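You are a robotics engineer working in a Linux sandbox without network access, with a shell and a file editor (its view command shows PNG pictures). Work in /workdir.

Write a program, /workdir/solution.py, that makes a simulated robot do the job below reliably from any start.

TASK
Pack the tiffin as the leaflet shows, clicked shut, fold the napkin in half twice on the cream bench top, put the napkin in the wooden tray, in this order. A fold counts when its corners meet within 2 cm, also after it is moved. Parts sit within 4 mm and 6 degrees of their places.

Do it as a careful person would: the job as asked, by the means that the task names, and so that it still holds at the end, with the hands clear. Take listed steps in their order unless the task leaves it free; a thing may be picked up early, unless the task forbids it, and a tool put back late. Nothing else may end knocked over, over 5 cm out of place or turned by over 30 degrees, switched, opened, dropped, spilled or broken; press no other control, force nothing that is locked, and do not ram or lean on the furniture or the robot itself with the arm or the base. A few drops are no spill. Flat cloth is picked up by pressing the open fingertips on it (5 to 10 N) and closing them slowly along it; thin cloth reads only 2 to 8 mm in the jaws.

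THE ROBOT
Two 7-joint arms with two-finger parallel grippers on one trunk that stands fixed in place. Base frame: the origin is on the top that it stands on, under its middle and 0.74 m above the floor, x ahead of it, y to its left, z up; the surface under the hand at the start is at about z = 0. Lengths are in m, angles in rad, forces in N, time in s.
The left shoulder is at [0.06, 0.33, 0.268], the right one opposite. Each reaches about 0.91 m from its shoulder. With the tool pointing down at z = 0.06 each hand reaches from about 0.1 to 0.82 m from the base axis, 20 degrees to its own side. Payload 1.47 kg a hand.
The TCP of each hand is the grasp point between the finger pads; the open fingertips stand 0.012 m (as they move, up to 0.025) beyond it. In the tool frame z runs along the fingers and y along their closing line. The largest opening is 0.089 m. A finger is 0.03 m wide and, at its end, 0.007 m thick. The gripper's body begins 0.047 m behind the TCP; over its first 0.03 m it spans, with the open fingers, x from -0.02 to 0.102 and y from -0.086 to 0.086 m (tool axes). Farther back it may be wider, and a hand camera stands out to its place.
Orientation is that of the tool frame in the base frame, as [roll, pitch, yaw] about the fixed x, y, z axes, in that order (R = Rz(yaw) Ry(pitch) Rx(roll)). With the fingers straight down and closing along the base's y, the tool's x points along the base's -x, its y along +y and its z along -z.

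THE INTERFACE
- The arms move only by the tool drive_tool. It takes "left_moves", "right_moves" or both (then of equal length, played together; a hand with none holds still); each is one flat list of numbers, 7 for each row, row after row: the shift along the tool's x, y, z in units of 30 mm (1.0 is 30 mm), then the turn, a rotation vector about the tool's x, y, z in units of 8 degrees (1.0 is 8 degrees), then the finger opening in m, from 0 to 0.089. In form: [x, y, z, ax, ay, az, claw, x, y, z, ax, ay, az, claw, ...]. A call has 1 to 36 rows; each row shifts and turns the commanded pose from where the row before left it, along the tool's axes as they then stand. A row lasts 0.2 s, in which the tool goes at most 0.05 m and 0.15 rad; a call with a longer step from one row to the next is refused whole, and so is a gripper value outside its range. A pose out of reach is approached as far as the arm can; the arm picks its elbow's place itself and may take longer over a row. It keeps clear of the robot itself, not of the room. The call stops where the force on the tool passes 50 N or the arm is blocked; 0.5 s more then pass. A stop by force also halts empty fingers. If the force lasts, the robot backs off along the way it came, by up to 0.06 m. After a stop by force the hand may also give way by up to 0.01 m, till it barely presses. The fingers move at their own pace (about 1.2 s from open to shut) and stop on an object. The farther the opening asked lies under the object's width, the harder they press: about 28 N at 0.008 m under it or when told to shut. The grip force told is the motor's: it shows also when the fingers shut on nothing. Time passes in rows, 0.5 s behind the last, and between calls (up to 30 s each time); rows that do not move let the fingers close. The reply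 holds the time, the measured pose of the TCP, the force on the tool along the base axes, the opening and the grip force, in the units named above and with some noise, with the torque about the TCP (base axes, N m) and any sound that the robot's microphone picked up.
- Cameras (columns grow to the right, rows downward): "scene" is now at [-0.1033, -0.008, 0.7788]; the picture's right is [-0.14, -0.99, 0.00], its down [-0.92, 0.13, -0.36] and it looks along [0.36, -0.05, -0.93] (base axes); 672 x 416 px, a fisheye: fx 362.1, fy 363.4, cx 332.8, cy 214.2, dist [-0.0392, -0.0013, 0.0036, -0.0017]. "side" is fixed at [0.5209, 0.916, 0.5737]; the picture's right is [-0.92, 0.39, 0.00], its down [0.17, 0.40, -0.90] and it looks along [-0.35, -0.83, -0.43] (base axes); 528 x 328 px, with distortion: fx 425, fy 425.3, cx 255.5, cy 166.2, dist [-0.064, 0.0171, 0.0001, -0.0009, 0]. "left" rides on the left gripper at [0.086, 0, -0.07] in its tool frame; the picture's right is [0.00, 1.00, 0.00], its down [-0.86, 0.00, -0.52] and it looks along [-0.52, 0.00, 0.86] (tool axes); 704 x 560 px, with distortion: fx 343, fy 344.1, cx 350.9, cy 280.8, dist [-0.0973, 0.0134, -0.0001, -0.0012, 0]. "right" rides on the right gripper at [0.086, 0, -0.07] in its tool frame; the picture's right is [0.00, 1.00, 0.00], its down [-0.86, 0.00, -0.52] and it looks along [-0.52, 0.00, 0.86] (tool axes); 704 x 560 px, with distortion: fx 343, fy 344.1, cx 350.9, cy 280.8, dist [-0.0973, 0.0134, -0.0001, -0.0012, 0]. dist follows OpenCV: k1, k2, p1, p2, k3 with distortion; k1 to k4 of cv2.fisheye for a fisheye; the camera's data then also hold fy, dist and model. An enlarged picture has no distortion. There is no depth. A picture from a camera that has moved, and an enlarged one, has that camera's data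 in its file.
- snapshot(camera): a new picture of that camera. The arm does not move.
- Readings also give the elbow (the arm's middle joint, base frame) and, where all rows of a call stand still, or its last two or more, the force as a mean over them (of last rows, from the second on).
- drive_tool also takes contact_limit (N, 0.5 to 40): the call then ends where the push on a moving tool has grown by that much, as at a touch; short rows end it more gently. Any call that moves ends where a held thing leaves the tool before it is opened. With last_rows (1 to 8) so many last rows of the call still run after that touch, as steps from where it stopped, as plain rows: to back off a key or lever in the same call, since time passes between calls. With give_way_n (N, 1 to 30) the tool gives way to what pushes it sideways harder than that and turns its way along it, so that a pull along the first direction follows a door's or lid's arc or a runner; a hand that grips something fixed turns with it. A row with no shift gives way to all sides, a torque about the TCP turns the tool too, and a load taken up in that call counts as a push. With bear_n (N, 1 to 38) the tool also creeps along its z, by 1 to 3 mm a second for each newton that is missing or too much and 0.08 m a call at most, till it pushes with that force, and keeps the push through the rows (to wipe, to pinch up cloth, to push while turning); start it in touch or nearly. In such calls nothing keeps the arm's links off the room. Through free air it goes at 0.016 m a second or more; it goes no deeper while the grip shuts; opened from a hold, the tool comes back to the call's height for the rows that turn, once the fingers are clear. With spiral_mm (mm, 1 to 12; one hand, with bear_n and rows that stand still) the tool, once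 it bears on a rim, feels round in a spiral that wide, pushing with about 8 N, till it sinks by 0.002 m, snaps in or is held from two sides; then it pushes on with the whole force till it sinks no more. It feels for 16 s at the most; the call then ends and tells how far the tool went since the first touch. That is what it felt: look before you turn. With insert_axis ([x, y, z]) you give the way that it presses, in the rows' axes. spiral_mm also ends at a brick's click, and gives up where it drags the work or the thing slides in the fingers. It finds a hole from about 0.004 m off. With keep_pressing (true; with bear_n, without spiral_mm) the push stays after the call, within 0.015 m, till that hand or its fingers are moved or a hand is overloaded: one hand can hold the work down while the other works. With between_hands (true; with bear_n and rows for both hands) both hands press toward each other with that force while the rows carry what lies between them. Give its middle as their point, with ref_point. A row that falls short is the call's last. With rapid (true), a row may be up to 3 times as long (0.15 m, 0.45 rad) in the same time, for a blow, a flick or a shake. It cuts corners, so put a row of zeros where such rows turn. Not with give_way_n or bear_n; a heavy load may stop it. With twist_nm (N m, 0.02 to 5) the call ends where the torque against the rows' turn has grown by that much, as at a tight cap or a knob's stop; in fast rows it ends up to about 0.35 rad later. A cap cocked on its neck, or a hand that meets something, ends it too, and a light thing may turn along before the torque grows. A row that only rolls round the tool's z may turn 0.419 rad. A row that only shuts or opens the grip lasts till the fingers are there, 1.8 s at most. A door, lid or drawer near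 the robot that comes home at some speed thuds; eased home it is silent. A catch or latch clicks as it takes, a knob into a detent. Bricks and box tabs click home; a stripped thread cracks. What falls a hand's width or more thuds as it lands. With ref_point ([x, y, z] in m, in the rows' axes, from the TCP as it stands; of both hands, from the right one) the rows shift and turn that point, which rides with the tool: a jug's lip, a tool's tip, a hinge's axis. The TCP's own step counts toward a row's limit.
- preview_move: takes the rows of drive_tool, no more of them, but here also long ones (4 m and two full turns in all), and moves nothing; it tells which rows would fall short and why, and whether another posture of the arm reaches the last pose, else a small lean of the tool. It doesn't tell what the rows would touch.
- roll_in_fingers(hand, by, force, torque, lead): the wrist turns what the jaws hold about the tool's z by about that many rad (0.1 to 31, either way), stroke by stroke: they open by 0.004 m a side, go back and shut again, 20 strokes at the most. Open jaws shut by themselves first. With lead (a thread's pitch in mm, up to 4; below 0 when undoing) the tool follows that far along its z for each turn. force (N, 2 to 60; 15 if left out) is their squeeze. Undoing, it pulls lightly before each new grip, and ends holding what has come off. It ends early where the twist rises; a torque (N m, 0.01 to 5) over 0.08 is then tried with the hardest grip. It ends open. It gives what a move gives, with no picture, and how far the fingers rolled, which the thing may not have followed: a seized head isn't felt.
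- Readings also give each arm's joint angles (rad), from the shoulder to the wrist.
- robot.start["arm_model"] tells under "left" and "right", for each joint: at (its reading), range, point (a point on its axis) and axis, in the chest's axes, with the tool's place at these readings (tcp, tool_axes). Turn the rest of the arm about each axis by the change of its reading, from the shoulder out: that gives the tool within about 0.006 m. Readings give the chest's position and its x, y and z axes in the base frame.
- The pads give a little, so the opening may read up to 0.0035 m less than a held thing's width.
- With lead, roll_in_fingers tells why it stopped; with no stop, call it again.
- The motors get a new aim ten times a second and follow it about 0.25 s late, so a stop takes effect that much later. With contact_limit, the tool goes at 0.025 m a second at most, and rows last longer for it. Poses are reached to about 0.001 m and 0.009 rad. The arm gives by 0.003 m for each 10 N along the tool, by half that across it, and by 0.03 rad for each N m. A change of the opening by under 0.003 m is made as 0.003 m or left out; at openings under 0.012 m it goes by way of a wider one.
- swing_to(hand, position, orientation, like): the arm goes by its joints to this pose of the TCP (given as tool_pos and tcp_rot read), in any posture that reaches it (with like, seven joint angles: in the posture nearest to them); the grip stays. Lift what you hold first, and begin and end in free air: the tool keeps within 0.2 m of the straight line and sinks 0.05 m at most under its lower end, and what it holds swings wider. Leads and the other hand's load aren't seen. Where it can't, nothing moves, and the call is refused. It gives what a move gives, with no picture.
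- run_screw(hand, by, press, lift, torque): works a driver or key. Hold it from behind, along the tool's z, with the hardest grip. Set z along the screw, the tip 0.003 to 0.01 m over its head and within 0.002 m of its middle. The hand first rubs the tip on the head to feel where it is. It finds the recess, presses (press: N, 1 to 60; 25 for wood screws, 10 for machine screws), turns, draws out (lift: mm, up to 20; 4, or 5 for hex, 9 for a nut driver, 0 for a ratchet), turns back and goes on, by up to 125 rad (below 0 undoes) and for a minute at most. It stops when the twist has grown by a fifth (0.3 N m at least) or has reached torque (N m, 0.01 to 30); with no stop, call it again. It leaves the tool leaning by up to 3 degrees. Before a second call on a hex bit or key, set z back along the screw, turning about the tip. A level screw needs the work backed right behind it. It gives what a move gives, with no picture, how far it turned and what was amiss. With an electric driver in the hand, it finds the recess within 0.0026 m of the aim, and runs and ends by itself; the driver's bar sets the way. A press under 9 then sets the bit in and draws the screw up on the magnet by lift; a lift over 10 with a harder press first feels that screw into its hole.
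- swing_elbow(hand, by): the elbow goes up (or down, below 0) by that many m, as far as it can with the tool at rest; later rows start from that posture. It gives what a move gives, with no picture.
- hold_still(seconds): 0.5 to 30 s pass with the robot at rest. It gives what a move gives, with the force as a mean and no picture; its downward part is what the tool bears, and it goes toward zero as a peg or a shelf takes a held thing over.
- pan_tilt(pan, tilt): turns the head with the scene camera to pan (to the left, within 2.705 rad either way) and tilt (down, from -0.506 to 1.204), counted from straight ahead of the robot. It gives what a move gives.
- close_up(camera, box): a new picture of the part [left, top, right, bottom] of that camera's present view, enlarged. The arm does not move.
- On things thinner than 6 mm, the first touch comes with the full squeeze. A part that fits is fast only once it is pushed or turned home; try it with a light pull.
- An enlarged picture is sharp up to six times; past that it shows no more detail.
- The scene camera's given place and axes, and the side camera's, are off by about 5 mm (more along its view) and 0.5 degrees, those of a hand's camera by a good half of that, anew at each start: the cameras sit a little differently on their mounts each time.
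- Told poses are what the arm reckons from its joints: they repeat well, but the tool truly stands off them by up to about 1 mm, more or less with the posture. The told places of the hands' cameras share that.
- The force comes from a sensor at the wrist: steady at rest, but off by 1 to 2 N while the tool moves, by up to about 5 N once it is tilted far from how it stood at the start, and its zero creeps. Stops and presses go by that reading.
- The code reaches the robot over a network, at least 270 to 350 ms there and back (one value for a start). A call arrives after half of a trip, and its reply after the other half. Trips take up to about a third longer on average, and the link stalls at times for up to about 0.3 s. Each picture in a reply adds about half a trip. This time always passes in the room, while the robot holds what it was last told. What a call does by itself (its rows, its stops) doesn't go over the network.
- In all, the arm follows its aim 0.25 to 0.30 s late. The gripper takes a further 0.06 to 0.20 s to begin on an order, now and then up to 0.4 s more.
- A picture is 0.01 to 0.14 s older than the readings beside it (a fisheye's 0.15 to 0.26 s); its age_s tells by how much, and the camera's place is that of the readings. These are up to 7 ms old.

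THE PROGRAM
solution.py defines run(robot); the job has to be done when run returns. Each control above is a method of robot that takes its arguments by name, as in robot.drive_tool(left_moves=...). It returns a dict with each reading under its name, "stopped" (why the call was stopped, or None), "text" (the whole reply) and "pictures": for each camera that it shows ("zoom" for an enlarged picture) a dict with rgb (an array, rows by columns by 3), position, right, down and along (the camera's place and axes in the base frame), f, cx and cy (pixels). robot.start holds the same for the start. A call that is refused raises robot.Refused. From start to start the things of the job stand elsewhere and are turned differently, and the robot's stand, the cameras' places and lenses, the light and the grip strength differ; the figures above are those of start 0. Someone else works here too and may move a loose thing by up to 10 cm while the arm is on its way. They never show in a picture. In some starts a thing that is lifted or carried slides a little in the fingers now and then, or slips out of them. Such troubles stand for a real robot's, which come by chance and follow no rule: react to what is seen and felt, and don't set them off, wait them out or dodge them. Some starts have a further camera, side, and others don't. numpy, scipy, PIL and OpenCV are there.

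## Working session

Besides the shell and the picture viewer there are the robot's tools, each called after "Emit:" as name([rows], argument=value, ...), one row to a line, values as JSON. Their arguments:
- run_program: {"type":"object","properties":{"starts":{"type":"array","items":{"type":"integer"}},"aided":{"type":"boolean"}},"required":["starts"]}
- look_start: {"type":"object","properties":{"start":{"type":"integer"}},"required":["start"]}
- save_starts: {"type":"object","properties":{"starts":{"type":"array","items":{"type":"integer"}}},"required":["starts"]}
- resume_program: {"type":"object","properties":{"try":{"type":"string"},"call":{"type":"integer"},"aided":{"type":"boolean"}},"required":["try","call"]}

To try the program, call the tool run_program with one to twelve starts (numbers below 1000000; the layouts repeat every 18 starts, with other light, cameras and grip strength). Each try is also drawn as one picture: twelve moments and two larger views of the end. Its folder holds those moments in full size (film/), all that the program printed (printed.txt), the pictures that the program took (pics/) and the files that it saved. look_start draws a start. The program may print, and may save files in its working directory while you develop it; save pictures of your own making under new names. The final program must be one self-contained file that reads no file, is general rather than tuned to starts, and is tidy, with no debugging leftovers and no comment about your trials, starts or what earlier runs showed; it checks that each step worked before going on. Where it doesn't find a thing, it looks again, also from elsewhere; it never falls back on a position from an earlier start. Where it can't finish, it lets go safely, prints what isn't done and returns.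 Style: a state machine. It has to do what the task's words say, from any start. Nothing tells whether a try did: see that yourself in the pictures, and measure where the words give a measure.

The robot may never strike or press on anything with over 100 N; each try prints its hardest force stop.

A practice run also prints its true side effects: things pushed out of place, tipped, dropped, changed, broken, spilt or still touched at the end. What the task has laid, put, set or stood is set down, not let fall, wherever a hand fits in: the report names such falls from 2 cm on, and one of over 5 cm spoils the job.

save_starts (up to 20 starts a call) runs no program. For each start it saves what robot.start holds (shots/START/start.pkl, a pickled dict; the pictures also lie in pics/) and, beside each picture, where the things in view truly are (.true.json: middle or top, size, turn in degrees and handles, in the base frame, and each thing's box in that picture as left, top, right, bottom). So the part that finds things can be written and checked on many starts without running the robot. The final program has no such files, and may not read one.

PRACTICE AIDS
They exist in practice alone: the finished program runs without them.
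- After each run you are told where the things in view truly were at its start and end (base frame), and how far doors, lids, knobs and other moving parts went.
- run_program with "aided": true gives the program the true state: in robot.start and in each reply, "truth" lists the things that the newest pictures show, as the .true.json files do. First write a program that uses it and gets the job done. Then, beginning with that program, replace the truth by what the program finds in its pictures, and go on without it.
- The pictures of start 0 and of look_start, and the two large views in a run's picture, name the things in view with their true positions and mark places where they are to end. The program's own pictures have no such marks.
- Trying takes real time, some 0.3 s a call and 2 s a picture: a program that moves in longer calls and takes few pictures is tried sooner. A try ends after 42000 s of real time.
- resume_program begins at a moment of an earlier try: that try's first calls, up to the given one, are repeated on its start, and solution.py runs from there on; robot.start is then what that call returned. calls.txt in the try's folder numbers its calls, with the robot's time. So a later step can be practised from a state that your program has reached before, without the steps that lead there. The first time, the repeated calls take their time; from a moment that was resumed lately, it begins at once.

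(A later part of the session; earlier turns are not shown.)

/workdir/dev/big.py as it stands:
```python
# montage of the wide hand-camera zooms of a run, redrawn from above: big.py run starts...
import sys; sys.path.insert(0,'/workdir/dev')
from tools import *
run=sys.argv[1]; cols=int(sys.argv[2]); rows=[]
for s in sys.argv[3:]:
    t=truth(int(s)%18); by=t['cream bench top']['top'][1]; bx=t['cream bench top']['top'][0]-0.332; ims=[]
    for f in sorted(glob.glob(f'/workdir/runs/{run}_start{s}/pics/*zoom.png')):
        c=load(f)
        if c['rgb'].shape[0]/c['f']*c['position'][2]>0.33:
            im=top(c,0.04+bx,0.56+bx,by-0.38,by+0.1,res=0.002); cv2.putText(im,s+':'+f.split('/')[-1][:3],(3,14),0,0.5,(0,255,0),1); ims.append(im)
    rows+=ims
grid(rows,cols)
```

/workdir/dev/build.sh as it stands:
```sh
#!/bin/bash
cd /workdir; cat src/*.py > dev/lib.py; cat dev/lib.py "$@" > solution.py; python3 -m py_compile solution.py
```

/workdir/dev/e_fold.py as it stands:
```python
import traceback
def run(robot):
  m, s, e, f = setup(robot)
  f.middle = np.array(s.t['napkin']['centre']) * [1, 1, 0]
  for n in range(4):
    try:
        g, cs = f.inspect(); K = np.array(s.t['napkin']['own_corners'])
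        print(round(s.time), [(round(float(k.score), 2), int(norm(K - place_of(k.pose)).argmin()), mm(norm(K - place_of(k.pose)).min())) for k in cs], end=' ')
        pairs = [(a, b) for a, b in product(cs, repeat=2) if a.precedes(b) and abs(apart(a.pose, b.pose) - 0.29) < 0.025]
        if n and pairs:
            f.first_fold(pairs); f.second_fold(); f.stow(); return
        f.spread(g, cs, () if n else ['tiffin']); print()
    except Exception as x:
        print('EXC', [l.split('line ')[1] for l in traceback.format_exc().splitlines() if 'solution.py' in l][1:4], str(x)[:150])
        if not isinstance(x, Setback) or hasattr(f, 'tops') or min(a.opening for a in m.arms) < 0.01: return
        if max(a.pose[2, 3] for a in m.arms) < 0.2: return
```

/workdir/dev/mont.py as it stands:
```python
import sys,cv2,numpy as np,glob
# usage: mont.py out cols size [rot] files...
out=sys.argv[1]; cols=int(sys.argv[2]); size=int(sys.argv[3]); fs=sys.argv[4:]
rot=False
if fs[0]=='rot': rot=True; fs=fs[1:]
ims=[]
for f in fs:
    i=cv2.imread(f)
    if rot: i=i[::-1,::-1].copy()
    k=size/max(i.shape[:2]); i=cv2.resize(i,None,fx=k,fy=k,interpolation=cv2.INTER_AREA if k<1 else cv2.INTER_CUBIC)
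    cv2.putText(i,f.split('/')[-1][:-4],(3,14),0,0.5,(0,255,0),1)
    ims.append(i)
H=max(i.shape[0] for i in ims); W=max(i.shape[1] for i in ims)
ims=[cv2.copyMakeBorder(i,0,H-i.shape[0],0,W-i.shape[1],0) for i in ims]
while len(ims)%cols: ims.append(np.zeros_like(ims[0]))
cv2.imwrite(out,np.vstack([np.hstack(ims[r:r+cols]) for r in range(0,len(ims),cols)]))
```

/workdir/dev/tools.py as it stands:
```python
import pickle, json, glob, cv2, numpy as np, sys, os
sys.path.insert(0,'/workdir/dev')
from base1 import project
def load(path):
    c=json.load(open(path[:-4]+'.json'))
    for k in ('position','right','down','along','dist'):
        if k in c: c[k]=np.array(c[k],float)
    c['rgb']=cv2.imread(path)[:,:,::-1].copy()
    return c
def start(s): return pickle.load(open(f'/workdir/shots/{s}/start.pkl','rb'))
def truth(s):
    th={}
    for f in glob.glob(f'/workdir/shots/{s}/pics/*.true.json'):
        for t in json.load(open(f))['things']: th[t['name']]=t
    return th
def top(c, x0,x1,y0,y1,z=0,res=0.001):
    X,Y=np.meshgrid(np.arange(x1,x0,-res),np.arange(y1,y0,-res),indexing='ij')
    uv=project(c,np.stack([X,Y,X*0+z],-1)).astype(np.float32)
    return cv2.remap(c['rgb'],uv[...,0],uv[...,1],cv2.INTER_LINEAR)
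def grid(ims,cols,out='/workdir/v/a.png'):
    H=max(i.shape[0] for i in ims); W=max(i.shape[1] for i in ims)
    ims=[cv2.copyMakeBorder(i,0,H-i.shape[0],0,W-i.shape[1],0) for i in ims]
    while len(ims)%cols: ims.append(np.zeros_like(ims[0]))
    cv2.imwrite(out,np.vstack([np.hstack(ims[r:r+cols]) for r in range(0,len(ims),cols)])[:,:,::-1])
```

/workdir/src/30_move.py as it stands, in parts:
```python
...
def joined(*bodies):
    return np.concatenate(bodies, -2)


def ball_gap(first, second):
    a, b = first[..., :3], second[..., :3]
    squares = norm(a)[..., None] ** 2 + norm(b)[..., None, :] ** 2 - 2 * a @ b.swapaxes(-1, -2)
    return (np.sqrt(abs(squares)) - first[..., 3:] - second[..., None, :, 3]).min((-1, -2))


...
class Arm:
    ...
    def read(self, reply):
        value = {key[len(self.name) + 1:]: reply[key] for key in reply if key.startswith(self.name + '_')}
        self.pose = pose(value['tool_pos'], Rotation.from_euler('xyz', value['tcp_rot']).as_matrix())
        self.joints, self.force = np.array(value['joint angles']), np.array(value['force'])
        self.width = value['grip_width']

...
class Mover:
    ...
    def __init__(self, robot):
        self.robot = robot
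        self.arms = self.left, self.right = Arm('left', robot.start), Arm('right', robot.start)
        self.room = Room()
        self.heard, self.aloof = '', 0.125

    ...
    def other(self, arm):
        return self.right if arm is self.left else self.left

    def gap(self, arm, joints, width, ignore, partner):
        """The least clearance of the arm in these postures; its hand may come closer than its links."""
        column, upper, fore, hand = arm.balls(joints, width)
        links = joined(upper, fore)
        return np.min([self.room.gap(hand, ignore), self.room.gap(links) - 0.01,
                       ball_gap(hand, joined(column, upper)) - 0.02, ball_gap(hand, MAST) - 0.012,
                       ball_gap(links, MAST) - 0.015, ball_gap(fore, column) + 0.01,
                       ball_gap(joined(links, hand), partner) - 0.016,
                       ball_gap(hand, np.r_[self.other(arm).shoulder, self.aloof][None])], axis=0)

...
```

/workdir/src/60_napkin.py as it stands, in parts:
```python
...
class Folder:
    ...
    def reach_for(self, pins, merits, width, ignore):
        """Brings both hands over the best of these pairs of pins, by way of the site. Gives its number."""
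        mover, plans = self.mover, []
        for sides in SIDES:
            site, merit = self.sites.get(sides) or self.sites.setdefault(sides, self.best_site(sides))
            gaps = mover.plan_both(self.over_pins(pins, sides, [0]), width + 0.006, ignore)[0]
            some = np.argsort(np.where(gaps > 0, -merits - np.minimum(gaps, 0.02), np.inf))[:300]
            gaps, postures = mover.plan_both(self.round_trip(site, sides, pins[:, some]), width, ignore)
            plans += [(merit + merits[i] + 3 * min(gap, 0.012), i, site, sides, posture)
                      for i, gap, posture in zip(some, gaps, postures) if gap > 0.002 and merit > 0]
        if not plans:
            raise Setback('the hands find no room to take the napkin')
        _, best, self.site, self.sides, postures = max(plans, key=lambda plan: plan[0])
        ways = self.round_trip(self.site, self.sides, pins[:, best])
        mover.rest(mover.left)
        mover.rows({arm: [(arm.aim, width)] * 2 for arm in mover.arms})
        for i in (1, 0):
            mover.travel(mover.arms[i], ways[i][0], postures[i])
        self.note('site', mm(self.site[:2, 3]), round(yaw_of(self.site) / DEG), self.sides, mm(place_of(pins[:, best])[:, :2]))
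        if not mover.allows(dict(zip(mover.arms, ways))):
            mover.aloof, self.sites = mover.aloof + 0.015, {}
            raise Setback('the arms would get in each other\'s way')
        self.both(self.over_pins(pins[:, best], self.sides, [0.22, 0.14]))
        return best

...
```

```bash
cd /workdir && python3 - <<'EOF'
import re
p='src/30_move.py'; s=open(p).read()
s=s.replace("""ball_gap(joined(links, hand), partner) - 0.016,
                       ball_gap(hand, np.r_[self.other(arm).shoulder, self.aloof][None])], axis=0)""","""ball_gap(joined(links, hand), partner) - self.aloof], axis=0)""")
s=s.replace("self.heard, self.aloof = '', 0.125","self.heard, self.aloof = '', 0.018")
open(p,'w').write(s)
p='src/60_napkin.py'; s=open(p).read()
s=s.replace("mover.aloof + 0.015","mover.aloof + 0.008")
open(p,'w').write(s)
EOF
dev/build.sh dev/x_common.py dev/e_fold.py; cd dev; (python3 t8.py 0 1 2 4 & python3 t8.py 6 17 10 12; wait)
```

```text
6 [290, -226] -90 (1, 1) [[382, -178], [436, -311]] from corners [79, 72] [0.05  0.055 0.05 ] ['0.0/1/0.0', '0.0/1/0.0', '0.0/1/0.0', '0.05/2/0.05', '0.05/2/0.05'] 9
17 [275, 127] -90 (-1, -1) [[281, 147], [412, 28]] from corners [68, 46] [ 0.047 -1.    -1.   ] ['0.0/2/0.0', '0.0/1/0.0', '0.0/2/0.0', '0.0/1/0.05', '0.05/1/0.0'] 9
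10 [260, -103] -90 (1, 1) [[331, -112], [464, -215]] from corners [77, 44] [0.06  0.059 0.06 ] ['0.0/1/0.0', '0.0/1/0.0', '0.0/1/0.0', '0.24/2/0.24', '0.24/2/0.24'] 11
12 [260, -107] -100 (1, 1) [[325, -119], [469, -218]] from corners [83, 39] [0.06 0.06 0.06] ['0.0/1/0.0', '0.0/1/0.0', '0.0/1/0.0', '0.0/2/0.1', '0.05/2/0.05'] 11
0 [290, -215] -90 (1, 1) [[328, -192], [441, -327]] from corners [57, 68] [0.052 0.056 0.051] ['0.0/1/0.0', '0.0/1/0.0', '0.0/1/0.0', '0.05/2/0.05', '0.05/2/0.05'] 10
1 [275, -129] -90 (-1, -1) [[327, -82], [455, -214]] from corners [47, 53] [0.069 0.069 0.069] ['0.0/1/0.0', '0.0/1/0.0', '0.0/1/0.0', '0.05/2/0.05', '0.05/2/0.05'] 11
2 [305, 83] -90 (-1, -1) [[333, 97], [464, -7]] from corners [69, 45] [0.053 0.036 0.019] ['0.0/1/0.16', '0.0/1/0.0', '0.1/1/0.0', '0.0/1/0.0', '0.0/1/0.0'] 10
4 [290, -144] -90 (-1, -1) [[325, -91], [429, -227]] from corners [55, 80] [0.069 0.068 0.069] ['0.0/1/0.0', '0.0/1/0.0', '0.0/1/0.0', '0.0/2/0.0', '0.0/2/0.0'] 10
```

Emit:
run_program(starts=[0,1,2,5,12,17], aided=true)

```text
start 0: the program ran to its end; ended at 114 s after 37 calls; force stops 0; side effects: none; picture: runs/040_start0/film.png
truly, at the start (base frame, m): tiffin carrier middle [0.337, -0.1, 0.077], turned -47.0 degrees; yellow tin middle [0.459, 0.267, 0.029], turned -85.0 degrees; green tin middle [0.467, 0.115, 0.029], turned -90.0 degrees; red tin middle [0.35, 0.235, 0.029], turned -90.0 degrees; pickle pot middle [0.26, 0.272, 0.022], turned -90.0 degrees; steel cover middle [0.35, 0.115, 0.022], turned -90.0 degrees; tiffin spoon middle [0.209, 0.27, 0.066], turned -90.0 degrees; salt pot middle [0.26, 0.208, 0.027], turned -90.0 degrees; pickle lid middle [0.26, 0.145, 0.016], turned 90.0 degrees; carrying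 handle middle [0.113, 0.155, 0.007], turned -118.0 degrees; salt lid middle [0.26, 0.077, 0.016], turned 90.0 degrees; napkin middle [0.356, -0.279, 0.014], its own corners [[0.338, -0.331, 0.001], [0.257, -0.278, 0.03], [0.316, -0.133, 0.001], [0.498, -0.3, 0.0]], 40% lying open; cream bench top top [0.332, -0.175, 0.0], turned 90.0 degrees; napkin tray top [0.311, -0.555, 0.005], turned -101.0 degrees; leaflet middle [0.589, -0.278, 0.133], turned -95.0 degrees; yellow chopping board middle [0.352, 0.175, 0.023], turned -90.0 degrees
truly, at the end (base frame, m): tiffin carrier middle [0.337, -0.1, 0.077], turned -47.0 degrees; yellow tin middle [0.459, 0.267, 0.029], turned -85.0 degrees; green tin middle [0.467, 0.115, 0.029], turned -90.0 degrees; red tin middle [0.35, 0.235, 0.029], turned -90.0 degrees; pickle pot middle [0.26, 0.272, 0.022], turned -90.0 degrees; steel cover middle [0.35, 0.115, 0.022], turned -90.0 degrees; tiffin spoon middle [0.209, 0.27, 0.066], turned -90.0 degrees; salt pot middle [0.26, 0.208, 0.027], turned -90.0 degrees; pickle lid middle [0.26, 0.145, 0.016], turned 90.0 degrees; carrying handle middle [0.113, 0.155, 0.007], turned -118.0 degrees; salt lid middle [0.26, 0.077, 0.016], turned 90.0 degrees; napkin middle [0.356, -0.279, 0.014], its own corners [[0.338, -0.331, 0.001], [0.257, -0.278, 0.03], [0.316, -0.133, 0.001], [0.498, -0.3, 0.0]], 40% lying open; cream bench top top [0.332, -0.175, 0.0], turned 90.0 degrees; napkin tray top [0.311, -0.555, 0.005], turned -101.0 degrees; leaflet middle [0.589, -0.278, 0.133], turned -95.0 degrees; yellow chopping board middle [0.352, 0.175, 0.023], turned -90.0 degrees
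6 [(0.86, 2, 8), (0.75, 3, 11)] site [290, -215] -90 (1, 1) [[331, -185], [451, -319]]; EXC ['1179, in spread', '1135, in reach_for'] the arms would get in each other's way
39 [(0.87, 2, 8), (0.75, 3, 11)] site [335, -185] -110 (1, 1) [[282, -313], [464, -286]]; EXC ['1179, in spread', '1135, in reach_for'] the arms would get in each other's way
66 [(0.87, 2, 9), (0.76, 3, 10)] site [335, -185] -110 (1, 1) [[282, -314], [457, -292]]; EXC ['1179, in spread', '1135, in reach_for'] the arms would get in each other's way
93 [(0.87, 2, 8), (0.76, 3, 9)] site [335, -185] -110 (1, 1) [[273, -301], [459, -294]]; EXC ['1179, in spread', '1135, in reach_for'] the arms would get in each other's way

start 1: the program ran to its end; ended at 130 s after 44 calls; force stops 0; side effects: none; picture: runs/040_start1/film.png
truly, at the start (base frame, m): tiffin carrier middle [0.271, 0.029, 0.077], turned -91.0 degrees; yellow tin middle [0.462, 0.327, 0.029], turned -92.0 degrees; green tin middle [0.457, 0.207, 0.029], turned -92.0 degrees; red tin middle [0.345, 0.332, 0.029], turned -92.0 degrees; pickle pot middle [0.257, 0.372, 0.022], turned -92.0 degrees; steel cover middle [0.336, 0.185, 0.022], turned 90.0 degrees; tiffin spoon middle [0.206, 0.372, 0.066], turned -92.0 degrees; salt pot middle [0.254, 0.308, 0.027], turned -92.0 degrees; pickle lid middle [0.251, 0.245, 0.016], turned 88.0 degrees; carrying handle middle [0.156, 0.197, 0.014], turned 128.0 degrees; salt lid middle [0.249, 0.177, 0.016], turned 88.0 degrees; napkin middle [0.356, -0.18, 0.014], its own corners [[0.338, -0.231, 0.001], [0.256, -0.178, 0.03], [0.315, -0.033, 0.001], [0.505, -0.216, 0.003]], 41% lying open; cream bench top top [0.332, -0.075, 0.0], turned 90.0 degrees; napkin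 tray top [0.317, -0.454, 0.005], turned -84.0 degrees; leaflet middle [0.603, -0.175, 0.133], turned -87.0 degrees; yellow chopping board middle [0.345, 0.272, 0.023], turned -92.0 degrees
truly, at the end (base frame, m): tiffin carrier middle [0.271, 0.029, 0.077], turned -91.0 degrees; yellow tin middle [0.462, 0.327, 0.029], turned -92.0 degrees; green tin middle [0.457, 0.207, 0.029], turned -92.0 degrees; red tin middle [0.345, 0.332, 0.029], turned -92.0 degrees; pickle pot middle [0.257, 0.372, 0.022], turned -92.0 degrees; steel cover middle [0.336, 0.185, 0.022], turned 90.0 degrees; tiffin spoon middle [0.206, 0.372, 0.066], turned -92.0 degrees; salt pot middle [0.254, 0.308, 0.027], turned -92.0 degrees; pickle lid middle [0.251, 0.245, 0.016], turned 88.0 degrees; carrying handle middle [0.156, 0.197, 0.014], turned 128.0 degrees; salt lid middle [0.249, 0.177, 0.016], turned 88.0 degrees; napkin middle [0.356, -0.18, 0.014], its own corners [[0.338, -0.231, 0.001], [0.256, -0.178, 0.03], [0.315, -0.033, 0.001], [0.505, -0.216, 0.003]], 41% lying open; cream bench top top [0.332, -0.075, 0.0], turned 90.0 degrees; napkin tray top [0.317, -0.454, 0.005], turned -84.0 degrees; leaflet middle [0.603, -0.175, 0.133], turned -87.0 degrees
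6 [(0.87, 2, 3), (0.8, 3, 3)] site [275, -129] -90 (1, 1) [[330, -81], [456, -218]]; EXC ['1179, in spread', '1135, in reach_for'] the arms would get in each other's way
40 [(0.86, 2, 4), (0.79, 3, 2)] site [275, -129] -90 (1, 1) [[328, -106], [461, -217]]; EXC ['1179, in spread', '1135, in reach_for'] the arms would get in each other's way
78 [(0.86, 2, 4), (0.79, 3, 3)] site [275, -114] -100 (-1, -1) [[321, -67], [458, -213]]; EXC ['1179, in spread', '1135, in reach_for'] the arms would get in each other's way
109 [(0.85, 2, 3), (0.82, 3, 2)] site [275, -114] -100 (-1, -1) [[321, -66], [455, -211]]; EXC ['1179, in spread', '1135, in reach_for'] the arms would get in each other's way

start 2: the program ran to its end; ended at 153 s after 55 calls; force stops 0; side effects: napkin is still touched; picture: runs/040_start2/film.png
truly, at the start (base frame, m): tiffin carrier middle [0.328, 0.181, 0.077], turned -31.0 degrees; yellow tin middle [0.467, 0.535, 0.029], turned -90.0 degrees; green tin middle [0.467, 0.415, 0.029], turned -90.0 degrees; red tin middle [0.35, 0.535, 0.029], turned -90.0 degrees; pickle pot middle [0.26, 0.572, 0.022], turned -90.0 degrees; steel cover middle [0.35, 0.415, 0.022], turned -90.0 degrees; tiffin spoon middle [0.209, 0.57, 0.066], turned -90.0 degrees; salt pot middle [0.26, 0.508, 0.027], turned -90.0 degrees; pickle lid middle [0.26, 0.445, 0.016], turned 90.0 degrees; carrying handle middle [0.17, 0.498, 0.015], turned 160.0 degrees; salt lid middle [0.26, 0.377, 0.016], turned 90.0 degrees; napkin middle [0.355, 0.018, 0.015], its own corners [[0.338, -0.031, 0.001], [0.257, 0.022, 0.03], [0.317, 0.166, 0.009], [0.483, -0.006, 0.001]], 41% lying open; cream bench top top [0.332, 0.125, 0.0], turned 90.0 degrees;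 napkin tray top [0.319, -0.227, 0.005], turned -88.0 degrees; leaflet middle [0.598, 0.008, 0.133], turned -87.0 degrees; red tape gun middle [0.241, 0.939, 0.029], turned 10.0 degrees
truly, at the end (base frame, m): tiffin carrier middle [0.328, 0.181, 0.077], turned -31.0 degrees; yellow tin middle [0.467, 0.535, 0.029], turned -90.0 degrees; green tin middle [0.467, 0.415, 0.029], turned -90.0 degrees; red tin middle [0.35, 0.535, 0.029], turned -90.0 degrees; pickle pot middle [0.26, 0.572, 0.022], turned -90.0 degrees; steel cover middle [0.35, 0.415, 0.022], turned -90.0 degrees; tiffin spoon middle [0.209, 0.57, 0.066], turned -90.0 degrees; salt pot middle [0.26, 0.508, 0.027], turned -90.0 degrees; pickle lid middle [0.26, 0.445, 0.016], turned 90.0 degrees; carrying handle middle [0.17, 0.498, 0.015], turned 160.0 degrees; salt lid middle [0.26, 0.377, 0.016], turned 90.0 degrees; napkin middle [0.285, -0.05, 0.006], its own corners [[0.45, -0.074, 0.016], [0.168, -0.084, 0.004], [0.124, 0.014, 0.006], [0.421, 0.017, 0.006]], 46% lying open; cream bench top top [0.332, 0.125, 0.0], turned 90.0 degrees; napkin tray top [0.319, -0.227, 0.005], turned -88.0 degrees; leaflet middle [0.598, 0.008, 0.133], turned -87.0 degrees; wooden tray middle [0.319, -0.227, 0.011], turned -88.0 degrees
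4 [(0.86, 2, 8), (0.74, 3, 21)] site [305, 83] -90 (-1, -1) [[332, 93], [446, -17]]; w [0.0023, 0.002]; hang True 0.1271; 
73 [(0.87, 0, 3), (0.66, 1, 21)] site [305, 83] -90 (-1, -1) [[184, 10], [426, 33]]; w [0.002, 0.002]; hang True 0.1269; 
125 [(0.84, 3, 16), (0.83, 2, 6)] EXC ['1187, in first_fold', '1125, in reach_for'] the hands find no room to take the napkin
130 [(0.82, 3, 18), (0.82, 2, 5)] site [305, 83] -90 (-1, -1) [[143, 10], [407, 4]]; w [0.0016, 0.0]; EXC ['1189, in first_fold', '1144, in hang', '1059, in pinch'] the fingers closed on no cloth

start 5: the program ran to its end; ended at 240 s after 88 calls; force stops 0; side effects: none; picture: runs/040_start5/film.png
truly, at the start (base frame, m): tiffin carrier middle [0.271, 0.188, 0.077], turned -104.0 degrees; yellow tin middle [0.459, 0.515, 0.029], turned -94.0 degrees; green tin middle [0.451, 0.395, 0.029], turned -94.0 degrees; red tin middle [0.343, 0.523, 0.029], turned -94.0 degrees; pickle pot middle [0.255, 0.566, 0.022], turned -94.0 degrees; steel cover middle [0.334, 0.403, 0.022], turned -94.0 degrees; tiffin spoon middle [0.204, 0.568, 0.066], turned -94.0 degrees; salt pot middle [0.251, 0.502, 0.027], turned -94.0 degrees; pickle lid middle [0.246, 0.44, 0.016], turned 86.0 degrees; carrying handle middle [0.153, 0.507, 0.014], turned 143.0 degrees; salt lid middle [0.242, 0.372, 0.016], turned 86.0 degrees; napkin middle [0.356, 0.021, 0.014], its own corners [[0.338, -0.031, 0.001], [0.256, 0.022, 0.03], [0.314, 0.165, 0.01], [0.506, -0.016, 0.003]], 42% lying open; cream bench top top [0.332, 0.125, 0.0], turned 90.0 degrees; napkin tray top [0.326, -0.224, 0.005], turned -88.0 degrees; leaflet middle [0.615, 0.078, 0.133], turned -91.0 degrees; red tape gun middle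 [0.241, 0.939, 0.029], turned 10.0 degrees
truly, at the end (base frame, m): tiffin carrier middle [0.271, 0.188, 0.077], turned -104.0 degrees; yellow tin middle [0.459, 0.515, 0.029], turned -94.0 degrees; green tin middle [0.451, 0.395, 0.029], turned -94.0 degrees; red tin middle [0.343, 0.523, 0.029], turned -94.0 degrees; pickle pot middle [0.255, 0.566, 0.022], turned -94.0 degrees; steel cover middle [0.334, 0.403, 0.022], turned -94.0 degrees; tiffin spoon middle [0.204, 0.568, 0.066], turned -94.0 degrees; salt pot middle [0.251, 0.502, 0.027], turned -94.0 degrees; pickle lid middle [0.246, 0.44, 0.016], turned 86.0 degrees; carrying handle middle [0.153, 0.507, 0.014], turned 143.0 degrees; salt lid middle [0.242, 0.372, 0.016], turned 86.0 degrees; napkin middle [0.254, 0.035, 0.003], its own corners [[0.403, 0.084, 0.004], [0.135, 0.081, 0.001], [0.115, 0.119, 0.003], [0.412, 0.088, 0.001]], 47% lying open; cream bench top top [0.332, 0.125, 0.0], turned 90.0 degrees; napkin tray top [0.326, -0.224, 0.005], turned -88.0 degrees; wooden tray middle [0.326, -0.224, 0.011], turned -88.0 degrees; yellow chopping board middle [0.34, 0.463, 0.023], turned -94.0 degrees
4 [(0.84, 2, 8), (0.77, 3, 1)] site [305, 86] -90 (-1, -1) [[341, 120], [455, -20]]; w [0.0023, 0.002]; hang True 0.116; 
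68 [] site [305, 86] -90 (-1, -1) [[192, -86], [431, -77]]; w [0.002, 0.002]; hang True 0.1298; 
125 [(0.87, 0, 3), (0.79, 3, 12)] site [305, 86] -90 (-1, -1) [[173, -98], [432, -76]]; w [0.002, 0.0029]; hang True 0.1345; 
180 [(0.75, 0, 4), (0.68, 1, 46)] site [305, 86] -90 (-1, -1) [[246, 14], [467, -32]]; w [0.0023, 0.0017]; hang True 0.123; under [0.83, 0.73] 304 [-2, -38]; back [[28,139,1],[20,-137,1],[-18,-156,3],[6,141,1]]; done [0.26, 0.23] [[53, -8], [5, 6]] [[9, -162], [17, 137]] [[13,135,4],[-3,-132,1],[-42,-149,3],[10,145,1]]
EXC ['1229, in second_fold', '1213, in take', '690, in choose'] there is no room for the second fold

start 12: the program ran to its end; ended at 189 s after 60 calls; force stops 0; side effects: none; picture: runs/040_start12/film.png
truly, at the start (base frame, m): tiffin carrier middle [0.382, 0.0, 0.077], turned 0.0 degrees; yellow tin middle [0.467, 0.335, 0.029], turned -90.0 degrees; green tin middle [0.467, 0.215, 0.029], turned -90.0 degrees; red tin middle [0.35, 0.335, 0.029], turned -90.0 degrees; pickle pot middle [0.266, 0.383, 0.022], turned 99.0 degrees; steel cover middle [0.35, 0.215, 0.022], turned -90.0 degrees; tiffin spoon middle [0.209, 0.37, 0.066], turned -90.0 degrees; salt pot middle [0.24, 0.308, 0.027], turned -13.0 degrees; pickle lid middle [0.26, 0.245, 0.016], turned 90.0 degrees; carrying handle middle [0.142, 0.204, 0.011], turned -7.0 degrees; salt lid middle [0.26, 0.177, 0.016], turned 90.0 degrees; napkin middle [0.356, -0.179, 0.014], its own corners [[0.338, -0.231, 0.001], [0.256, -0.178, 0.03], [0.315, -0.035, 0.001], [0.507, -0.215, 0.002]], 41% lying open; cream bench top top [0.332, -0.075, 0.0], turned 90.0 degrees; napkin tray top [0.326, -0.447, 0.005], turned -89.0 degrees; leaflet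 middle [0.593, -0.118, 0.133], turned -84.0 degrees; yellow chopping board middle [0.352, 0.275, 0.023], turned -90.0 degrees
truly, at the end (base frame, m): tiffin carrier middle [0.382, 0.0, 0.077], turned 0.0 degrees; yellow tin middle [0.467, 0.335, 0.029], turned -90.0 degrees; green tin middle [0.467, 0.215, 0.029], turned -90.0 degrees; red tin middle [0.35, 0.335, 0.029], turned -90.0 degrees; pickle pot middle [0.266, 0.383, 0.022], turned 99.0 degrees; steel cover middle [0.35, 0.215, 0.022], turned -90.0 degrees; tiffin spoon middle [0.209, 0.37, 0.066], turned -90.0 degrees; salt pot middle [0.24, 0.308, 0.027], turned -13.0 degrees; pickle lid middle [0.26, 0.245, 0.016], turned 90.0 degrees; carrying handle middle [0.142, 0.204, 0.011], turned -7.0 degrees; salt lid middle [0.26, 0.177, 0.016], turned 90.0 degrees; napkin middle [0.209, -0.19, 0.003], its own corners [[0.346, -0.27, 0.001], [0.091, -0.14, 0.001], [0.114, -0.027, 0.001], [0.389, -0.158, 0.001]], 61% lying open; cream bench top top [0.332, -0.075, 0.0], turned 90.0 degrees; napkin tray top [0.326, -0.447, 0.005], turned -89.0 degrees; leaflet middle [0.593, -0.118, 0.133], turned -84.0 degrees; yellow chopping board middle [0.352, 0.275, 0.023], turned -90.0 degrees
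5 [(0.85, 2, 7), (0.76, 3, 4)] site [260, -107] -100 (1, 1) [[325, -116], [466, -220]]; EXC ['1179, in spread', '1135, in reach_for'] the arms would get in each other's way
39 [(0.84, 2, 7), (0.76, 3, 4)] site [260, -107] -100 (1, -1) [[322, -118], [464, -222]]; EXC ['1179, in spread', '1135, in reach_for'] the arms would get in each other's way
70 [(0.8, 3, 5), (0.73, 2, 3)] site [290, -92] -120 (-1, -1) [[335, -126], [455, -213]]; w [0.002, 0.0024]; hang True 0.1262; 
137 [(0.85, 0, 6), (0.73, 3, 59)] site [290, -92] -120 (-1, -1) [[106, -125], [344, -190]]; w [0.002, 0.0024]; hang True 0.1316;

start 17: the program ran to its end; ended at 220 s after 80 calls; force stops 0; side effects: none; picture: runs/040_start17/film.png
truly, at the start (base frame, m): tiffin carrier middle [0.309, 0.25, 0.077], turned -102.0 degrees; yellow tin middle [0.417, 0.585, 0.029], turned -90.0 degrees; green tin middle [0.417, 0.465, 0.029], turned -90.0 degrees; red tin middle [0.307, 0.613, 0.029], turned 103.0 degrees; pickle pot middle [0.21, 0.622, 0.022], turned -90.0 degrees; steel cover middle [0.307, 0.505, 0.022], turned -91.0 degrees; tiffin spoon middle [0.159, 0.62, 0.066], turned -90.0 degrees; salt pot middle [0.206, 0.509, 0.027], turned -4.0 degrees; pickle lid middle [0.295, 0.403, 0.016], turned 152.0 degrees; carrying handle middle [0.098, 0.454, 0.012], turned -44.0 degrees; salt lid middle [0.21, 0.427, 0.016], turned 90.0 degrees; napkin middle [0.306, 0.07, 0.015], its own corners [[0.288, 0.019, 0.001], [0.206, 0.072, 0.03], [0.262, 0.203, 0.031], [0.458, 0.036, 0.003]], 39% lying open; cream bench top top [0.282, 0.175, 0.0], turned 90.0 degrees; napkin tray top [0.264, -0.183, 0.005], turned -85.0 degrees; leaflet middle [0.555, 0.062, 0.133], turned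 -91.0 degrees; wooden tray middle [0.264, -0.183, 0.011], turned -85.0 degrees
truly, at the end (base frame, m): tiffin carrier middle [0.309, 0.25, 0.077], turned -102.0 degrees; yellow tin middle [0.417, 0.585, 0.029], turned -90.0 degrees; green tin middle [0.417, 0.465, 0.029], turned -90.0 degrees; red tin middle [0.307, 0.613, 0.029], turned 103.0 degrees; pickle pot middle [0.21, 0.622, 0.022], turned -90.0 degrees; steel cover middle [0.307, 0.505, 0.022], turned -91.0 degrees; tiffin spoon middle [0.159, 0.62, 0.066], turned -90.0 degrees; salt pot middle [0.206, 0.509, 0.027], turned -4.0 degrees; pickle lid middle [0.295, 0.403, 0.016], turned 152.0 degrees; carrying handle middle [0.098, 0.454, 0.012], turned -44.0 degrees; salt lid middle [0.21, 0.427, 0.016], turned 90.0 degrees; napkin middle [0.27, -0.001, 0.004], its own corners [[0.425, -0.026, 0.004], [0.12, -0.027, 0.005], [0.117, 0.052, 0.001], [0.415, 0.049, 0.001]], 37% lying open; cream bench top top [0.282, 0.175, 0.0], turned 90.0 degrees; napkin tray top [0.264, -0.183, 0.005], turned -85.0 degrees; leaflet middle [0.562, 0.062, 0.133], turned -91.0 degrees
4 [(0.81, 3, 3), (0.73, 2, 32)] site [275, 127] -90 (-1, -1) [[281, 153], [415, 29]]; w [0.0027, 0.002]; hang True 0.1207; 
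66 [(0.88, 0, 6)] site [275, 127] -90 (-1, -1) [[154, 63], [392, 78]]; w [0.002, 0.002]; hang True 0.1273; 
119 [(0.86, 3, 5)] site [275, 127] -90 (-1, -1) [[152, 76], [394, 80]]; w [0.0024, 0.002]; hang True 0.1336; 
172 [(0.82, 0, 21), (0.8, 1, 20)] site [275, 127] -90 (-1, -1) [[144, 52], [406, 61]]; w [0.002, 0.002]; hang True 0.1343; under [0.49, 0.48] 300 [27, -4]; EXC ['1198, in first_fold'] the napkin did not lie flat for its first fold
```

```bash
cd /workdir && grep -h -i "preview" runs/040_start{0,1,12}/calls.txt | cut -c1-300 | head -5; python3 dev/big.py 040 5 2 5 12 17
```

```text
9 31.5 s preview_move
19 58.9 s preview_move
28 86.5 s preview_move
37 113.4 s preview_move
10 30.8 s preview_move
```

View /workdir/v/a.png

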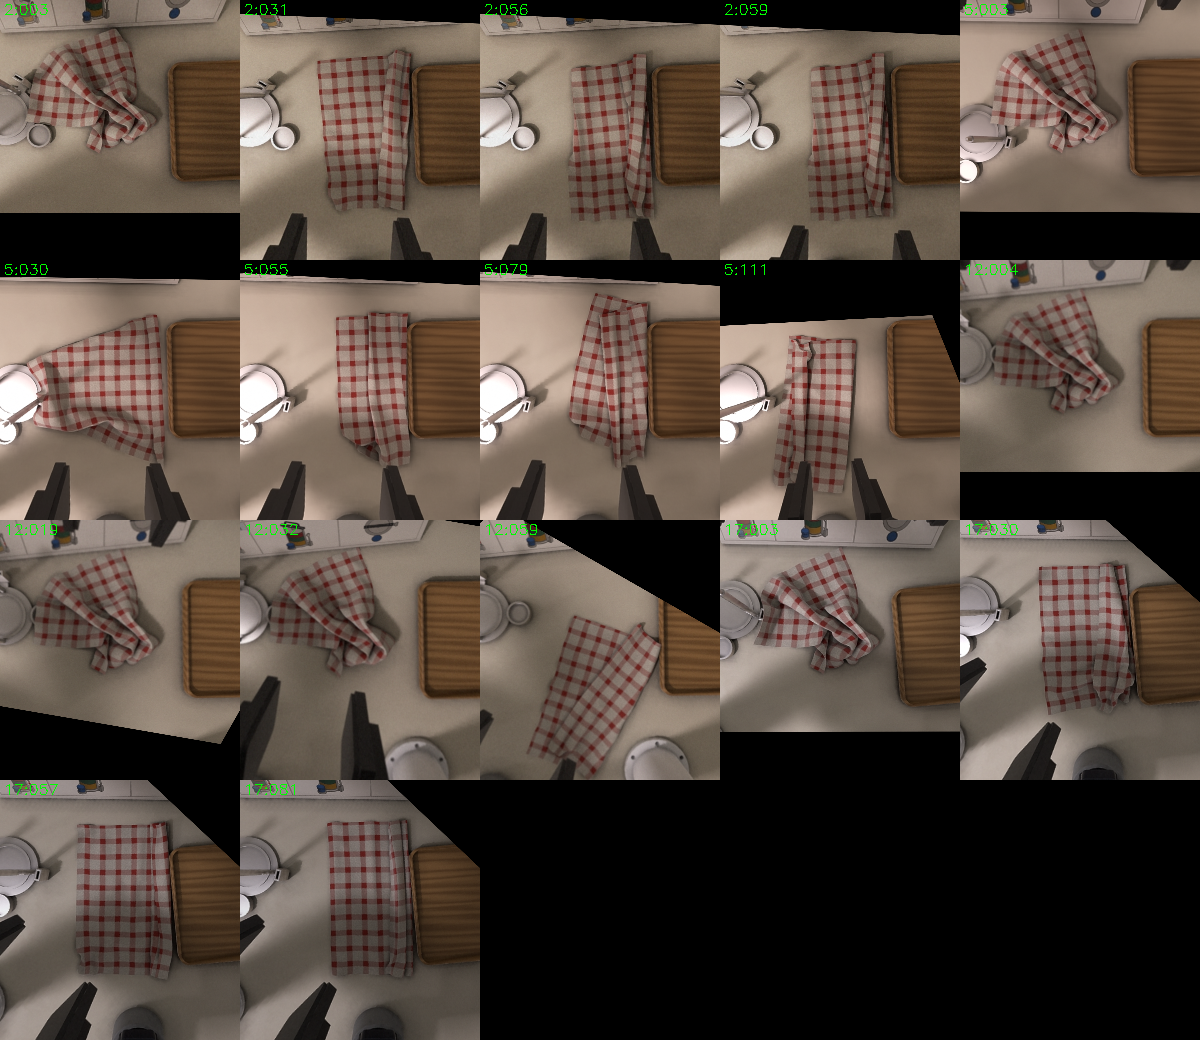

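```bash
cd /workdir && ls runs/027_start17 runs/040_start17 runs/040_start17/film | head -40; cat runs/027_start17/printed.txt | cut -c1-600; for r in 022 023 027; do for d in runs/${r}_*; do echo $d; cut -c1-330 $d/printed.txt; done; done | head -60
```

```text
runs/027_start17:
calls.txt
film
film.png
pics
printed.txt
solution.py

runs/040_start17:
calls.txt
film
film.png
pics
printed.txt
solution.py

runs/040_start17/film:
00_0s.png
01_25s.png
02_42s.png
03_54s.png
04_67s.png
05_87s.png
06_101s.png
07_129s.png
08_145s.png
09_164s.png
10_200s.png
11_220s.png
{'r1': (0.04, 0.007, None, 0), 'depth': 0.034, 'r2': 'plough', 'c': (0.03, 0.045, 0, 7)}
128 done [[6, 144, 5], [10, -145, 2], [-2, -149, 1], [-1, 151, 1]]
pinch [0.004]
160 over [[1, 145, 5], [11, 102, 30], [23, 86, 26], [-6, 152, 2]]
164 over [[0, 146, 4], [3, 110, 35], [14, 89, 27], [-7, 152, 2]]
169 done2 [[0, 146, 4], [3, 138, 40], [19, 123, 51], [-7, 152, 2]]
spread 63
[0.016 0.016]
pinch [0.003]
182 over [[8, 110, 13], [4, 113, 34], [19, 115, 52], [8, 119, 1]]
186 over [[7, 50, 227], [3, 50, 249], [18, 50, 266], [7, 61, 217]]
spread 51 0.0032
runs/022_start0
[('ww', 0.87, 2, 7), ('ww', 0.75, 3, 10)] 0.4
36 drag right [-0.08 -0.08  0.  ] 
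[('ww', 0.88, 2, 4)] 0.33
65 drag right [ 0.02 -0.    0.  ] 
[('ww', 0.88, 2, 6)] 0.38
90 edge right [ 0.405 -0.362  0.   ] 0.0013 
Traceback (most recent call last):
  File "solution.py", line 1228, in run
    exact = f.hold_corners(cs); hold = exact or f.hold_edges(g, cs)
                                                ~~~~~~~~~~~~^^^^^^^
  File "solution.py", line 1114, in hold_edges
    self.mover.travel(arm, self.over_pins(pins[:, best], sides, [0.1])[i][0], postures[i])
    ~~~~~~~~~~~~~~~~~^^^^^^^^^^^^^^^^^^^^^^^^^^^^^^^^^^^^^^^^^^^^^^^^^^^^^^^^^^^^^^^^^^^^^
  File "solution.py", line 775, in travel
    raise Setback('there is no clear way for the arm')
<run_path>.Setback: there is no clear way for the arm
runs/022_start1
[('rw', 0.8, 3, 3), ('ww', 0.78, 2, 3)] 0.41
33 drag right [-0.06 -0.08  0.  ] 
[('ww', 0.8, 2, 4), ('rw', 0.79, 3, 1)] 0.4
66 drag right [-0.02 -0.    0.  ] 
[('rw', 0.8, 3, 1), ('ww', 0.8, 2, 3), ('wr', 0.75, 1, 4)] 0.4
87 edge right [ 0.382 -0.299  0.   ] 0.0023 
102 edge left [ 0.181 -0.199  0.   ] 0.0021 
site [275, -99] -110 (-1, -1)
112 hang False 0.1405 [[-16, -6, 33], [24, -1, 13]]
[('ww', 0.81, 2, 4)] 0.36
143 edge right [ 0.33  -0.309  0.   ] 0.0064 
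Traceback (most recent call last):
  File "solution.py", line 1228, in run
    exact = f.hold_corners(cs); hold = exact or f.hold_edges(g, cs)
                                                ~~~~~~~~~~~~^^^^^^^
  File "solution.py", line 1114, in hold_edges
    self.mover.travel(arm, self.over_pins(pins[:, best], sides, [0.1])[i][0], postures[i])
    ~~~~~~~~~~~~~~~~~^^^^^^^^^^^^^^^^^^^^^^^^^^^^^^^^^^^^^^^^^^^^^^^^^^^^^^^^^^^^^^^^^^^^^
  File "solution.py", line 771, in travel
    self.swing(arm, raised(goal, heights[drop]), lasts[drop])
    ~~~~~~~~~~^^^^^^^^^^^^^^^^^^^^^^^^^^^^^^^^^^^^^^^^^^^^^^^
  File "solution.py", line 736, in swing
    reply = self.call('swing_to', hand=arm.name, position=goal[:3, 3].tolist(),
  File "solution.py", line 1175, in spy
    r = call(control, **kw)
  File "solution.py", line 620, in call
    raise Setback(f'{control} was refused: {refusal}') from None
<run_path>.Setback: swing_to was refused: it found no way there; nothing moved
runs/022_start10
[('rw', 0.75, 3, 2), ('ww', 0.72, 2, 10)] 0.41
36 drag right [-0.08 -0.08  0.  ] 
[('rw', 0.69, 3, 2)] 0.33
65 drag right [-0.02 -0.    0.  ] 
```

```bash
cd /workdir && for d in runs/023_*; do echo $d; grep -v -E '^\s|Traceback' $d/printed.txt | cut -c1-200| head -12; done; grep -n -E "^(HANG|LAY|BACK|LAND|DEPTH)" runs/023_start17/solution.py; sed -n '/def hang/,/def spread/p' runs/023_start17/solution.py; python3 dev/mont.py v/a.png 3 520 runs/040_start17/film/{03,06,08,10}*.png runs/040_start5/film/{09,10}*.png
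```

```text
runs/023_start0
[('ww', 0.87, 2, 8), ('ww', 0.74, 3, 11)] 0.4
31 site [320, -200] -120 (1, 1) [[319, -183], [441, -319]] 
53 hang [0.002 0.002] True 0.1361 [[30, 2, 17], [10, 32, 27]]
<run_path>.Setback: a move fell short (out of reach)
runs/023_start1
[('ww', 0.87, 2, 3), ('rw', 0.8, 3, 3)] 0.41
32 site [275, -99] -90 (1, 1) [[333, -77], [466, -223]] 
51 hang [0.002 0.002] True 0.1263 [[16, 3, 19], [-13, 1, 10]]
<run_path>.Setback: a move fell short (out of reach)
runs/023_start10
[('ww', 0.86, 2, 10), ('rw', 0.77, 3, 2)] 0.41
34 site [275, -103] -90 (1, 1) [[325, -114], [462, -223]] 
57 hang [0.002 0.002] True 0.1336 [[13, 31, 28], [-28, 5, 33]]
<run_path>.Setback: a move fell short (stopped in row 23 (left hand): the arm was blocked (arm near the robot's body); the commanded pose is now the measured one)
runs/023_start17
[('rw', 0.81, 3, 3), ('rw', 0.73, 2, 32)] 0.39
32 site [275, 127] -90 (1, 1) [[277, 160], [414, 24]] 
52 hang [0.002 0.002] True 0.1326 [[4, 1, -12], [-22, 3, 32]]
[('rw', 0.87, 1, 3), ('rr', 0.87, 0, 4)] 0.55
88 site [275, 127] -90 (1, 1) [[156, 69], [413, 59]] 
88 held [0.87, 0.88] 299 
107 hang [0.002 0.002] True 0.1348 [[18, 5, 37], [-22, 10, 25]]
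113 under [0.78, 0.79] 303 [-9, -5, 0] [[121, 156, 103], [124, -144, 89], [-3, -147, 1], [1, 153, 1]]
118 back [[24, 153, 14], [26, -148, 3], [-3, -147, 1], [-1, 153, 1]]
127 done [[-3, 150, 2], [-19, -147, 2], [-24, -148, 1], [-7, 153, 1]]
151 end right -1 1 [0.003] 
158 over [[-4, 159, 2], [-5, 88, 13], [0, 88, 5], [-9, 160, 1]]
runs/023_start2
[('ww', 0.86, 2, 8), ('ww', 0.74, 3, 22)] 0.41
29 site [290, 83] -90 (-1, -1) [[316, 100], [461, -14]] 
48 hang [0.002 0.006] True 0.1238 [[-26, -28, 18], [25, -7, 14]]
[('rr', 0.88, 0, 4)] 0.59
82 site [290, 83] -90 (-1, -1) [[148, -1], [393, 65]] 
99 hang [0.003 0.002] True 0.135 [[24, 0, 23], [14, 1, 24]]
[('ww', 0.8, 2, 9), ('wr', 0.79, 0, 78), ('rr', 0.76, 3, 26)] 0.65
131 site [290, 83] -90 (-1, -1) [[126, 21], [376, 47]] 
146 hang [0.002 0.003] True 0.1312 [[-38, -2, 20], [-4, 1, 27]]
[('rr', 0.8, 0, 7), ('ww', 0.78, 2, 80)] 0.6
180 site [290, 83] -90 (-1, -1) [[164, -116], [444, 31]] 
198 hang [0.003 0.003] False 0.146 [[8, -26, 89], [15, 1, 8]]
runs/023_start5
[('ww', 0.84, 2, 8), ('rw', 0.77, 3, 1)] 0.42
30 site [290, 86] -100 (1, -1) [[339, 126], [459, -12]] 
50 hang [0.002 0.002] True 0.12 [[41, 8, 19], [15, -7, 35]]
[('rr', 0.72, 0, 30)] 0.5
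87 site [305, 71] -90 (-1, -1) [[167, -77], [352, 42]] 
104 hang [0.003 0.003] True 0.1301 [[-47, 3, -7], [15, 4, 51]]
[] 0.25
140 site [290, 86] -100 (1, 1) [[198, -105], [445, -105]] 
<run_path>.Setback: a move fell short (out of reach)
runs/023_start6
[('ww', 0.81, 2, 22), ('ww', 0.76, 3, 22)] 0.39
36 site [305, -196] -120 (-1, -1) [[370, -152], [294, -351]] 
57 hang [0.003 0.003] True 0.1406 [[-6, 20, 83], [-47, -10, 29]]
<run_path>.Setback: a move fell short (out of reach)
980:DEPTH, HALF, NIP, LOOK = 0.034, 0.13, 0.03, 0.14
981:HANG = (-0.04, 0.29)
982:LAY = [(-0.035, 0.255), (0.07, 0.205), (0.15, 0.165), (0.15, 0.125), (0.12, 0.1)]
    def hang(self, pins, width):
        """Pinches the napkin, lifts it over the site and draws it taut. Tells how thick it reads."""
        thickness = self.pinch(dict(zip(self.mover.arms, zip(pins, self.sides))), width)
        self.both(self.over_pins(pins, self.sides, [0.22]), step=0.03)
        self.half = min(apart(*pins) / 2, HALF - 0.01)
        self.move_along([HANG], step=0.03)
        self.half = HALF + 0.015
        taut = self.move_along([HANG], step=0.001, contact_limit=2.5)
        span = norm(np.subtract(*(apply(arm.pose, finger_length(0) * Z) for arm in self.mover.arms)))
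        self.half = span / 2 - 0.002
        self.note('hang', thickness, taut, round(span / 2, 4))
        return thickness

    def lay_out(self):
        """Trails the hanging napkin's lower part flat onto the site and lets the rest down behind it."""
        self.move_along([HANG, *LAY[:4], (0.17, 0.03)], step=0.015)
        self.mover.rows({arm: [(arm.aim, 0.04)] * 3 for arm in self.mover.arms})
        self.move_along([LAY[3], LAY[2], HANG])
        self.middle = apply(self.site, 0.075 * X)

    def spread(self, gingham, corners, ignore):
```

View /workdir/v/a.png

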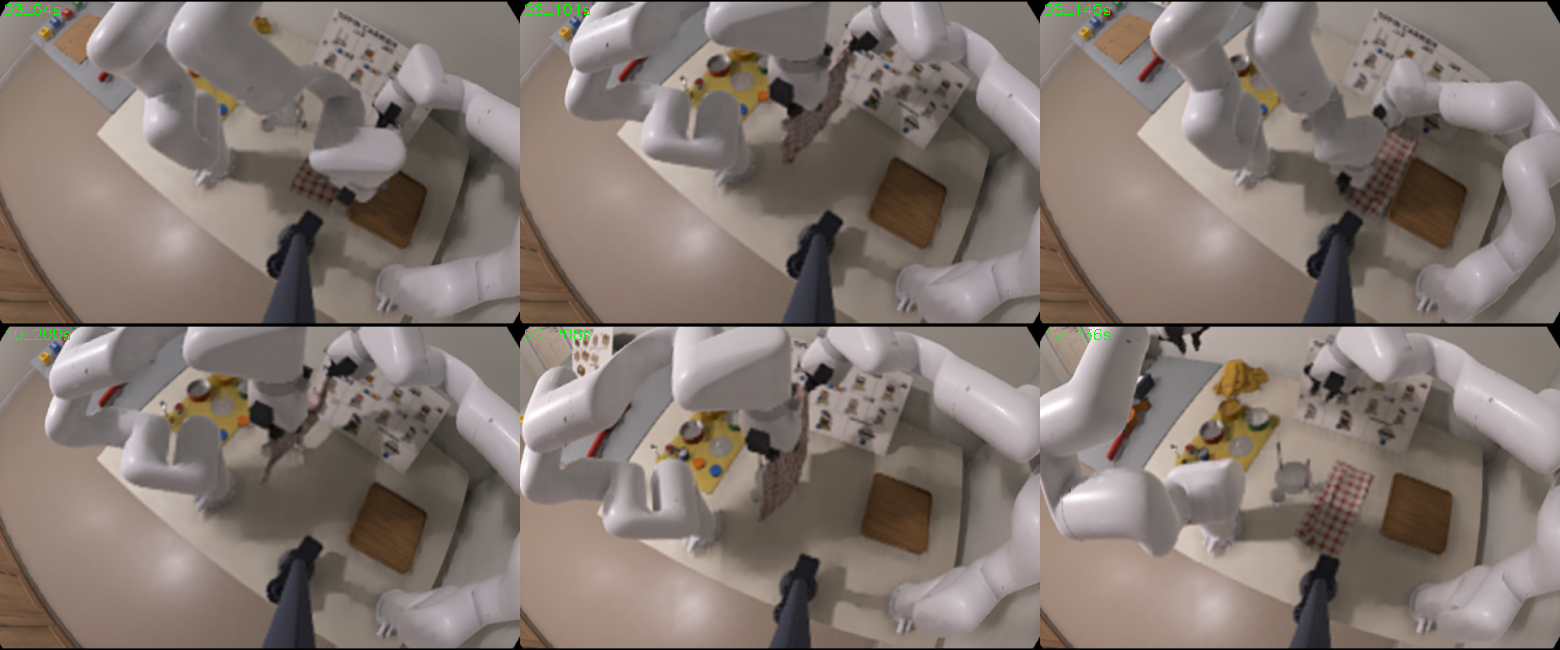

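```bash
cd /workdir && sed -n '58,80p' runs/040_start17/calls.txt | tr '\n' ';'; ls runs/040_start17/pics | tail -12 | tr '\n' ' '; ls shots/17/pics shots/5/pics | tr '\n' ' '
```

```text
58 170.5 s swing_to;59 172.5 s swing_to;60 172.9 s close_up;61 177.0 s drive_tool;62 179.0 s swing_to;63 181.8 s swing_to;64 182.1 s preview_move;65 184.6 s drive_tool;66 184.9 s close_up;67 185.8 s close_up;68 188.3 s drive_tool;69 189.6 s drive_tool;70 193.9 s drive_tool;71 195.3 s drive_tool;72 197.8 s drive_tool;73 199.7 s drive_tool;74 203.9 s drive_tool;75 209.8 s drive_tool;76 210.1 s close_up;77 211.1 s close_up;78 213.7 s drive_tool;79 215.8 s drive_tool;80 219.4 s drive_tool;057_zoom.json 057_zoom.png 081_zoom.json 081_zoom.png 088_zoom.json 088_zoom.png 089_zoom.json 089_zoom.png 100_zoom.json 100_zoom.png 101_zoom.json 101_zoom.png shots/17/pics: 000_left.json 000_left.png 000_left.true.json 000_right.json 000_right.png 000_right.true.json 000_scene.json 000_scene.png 000_scene.true.json 000_side.json 000_side.png 000_side.true.json  shots/5/pics: 000_left.json 000_left.png 000_left.true.json 000_right.json 000_right.png 000_right.true.json 000_scene.json 000_scene.png 000_scene.true.json 000_side.json 000_side.png 000_side.true.json 
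```

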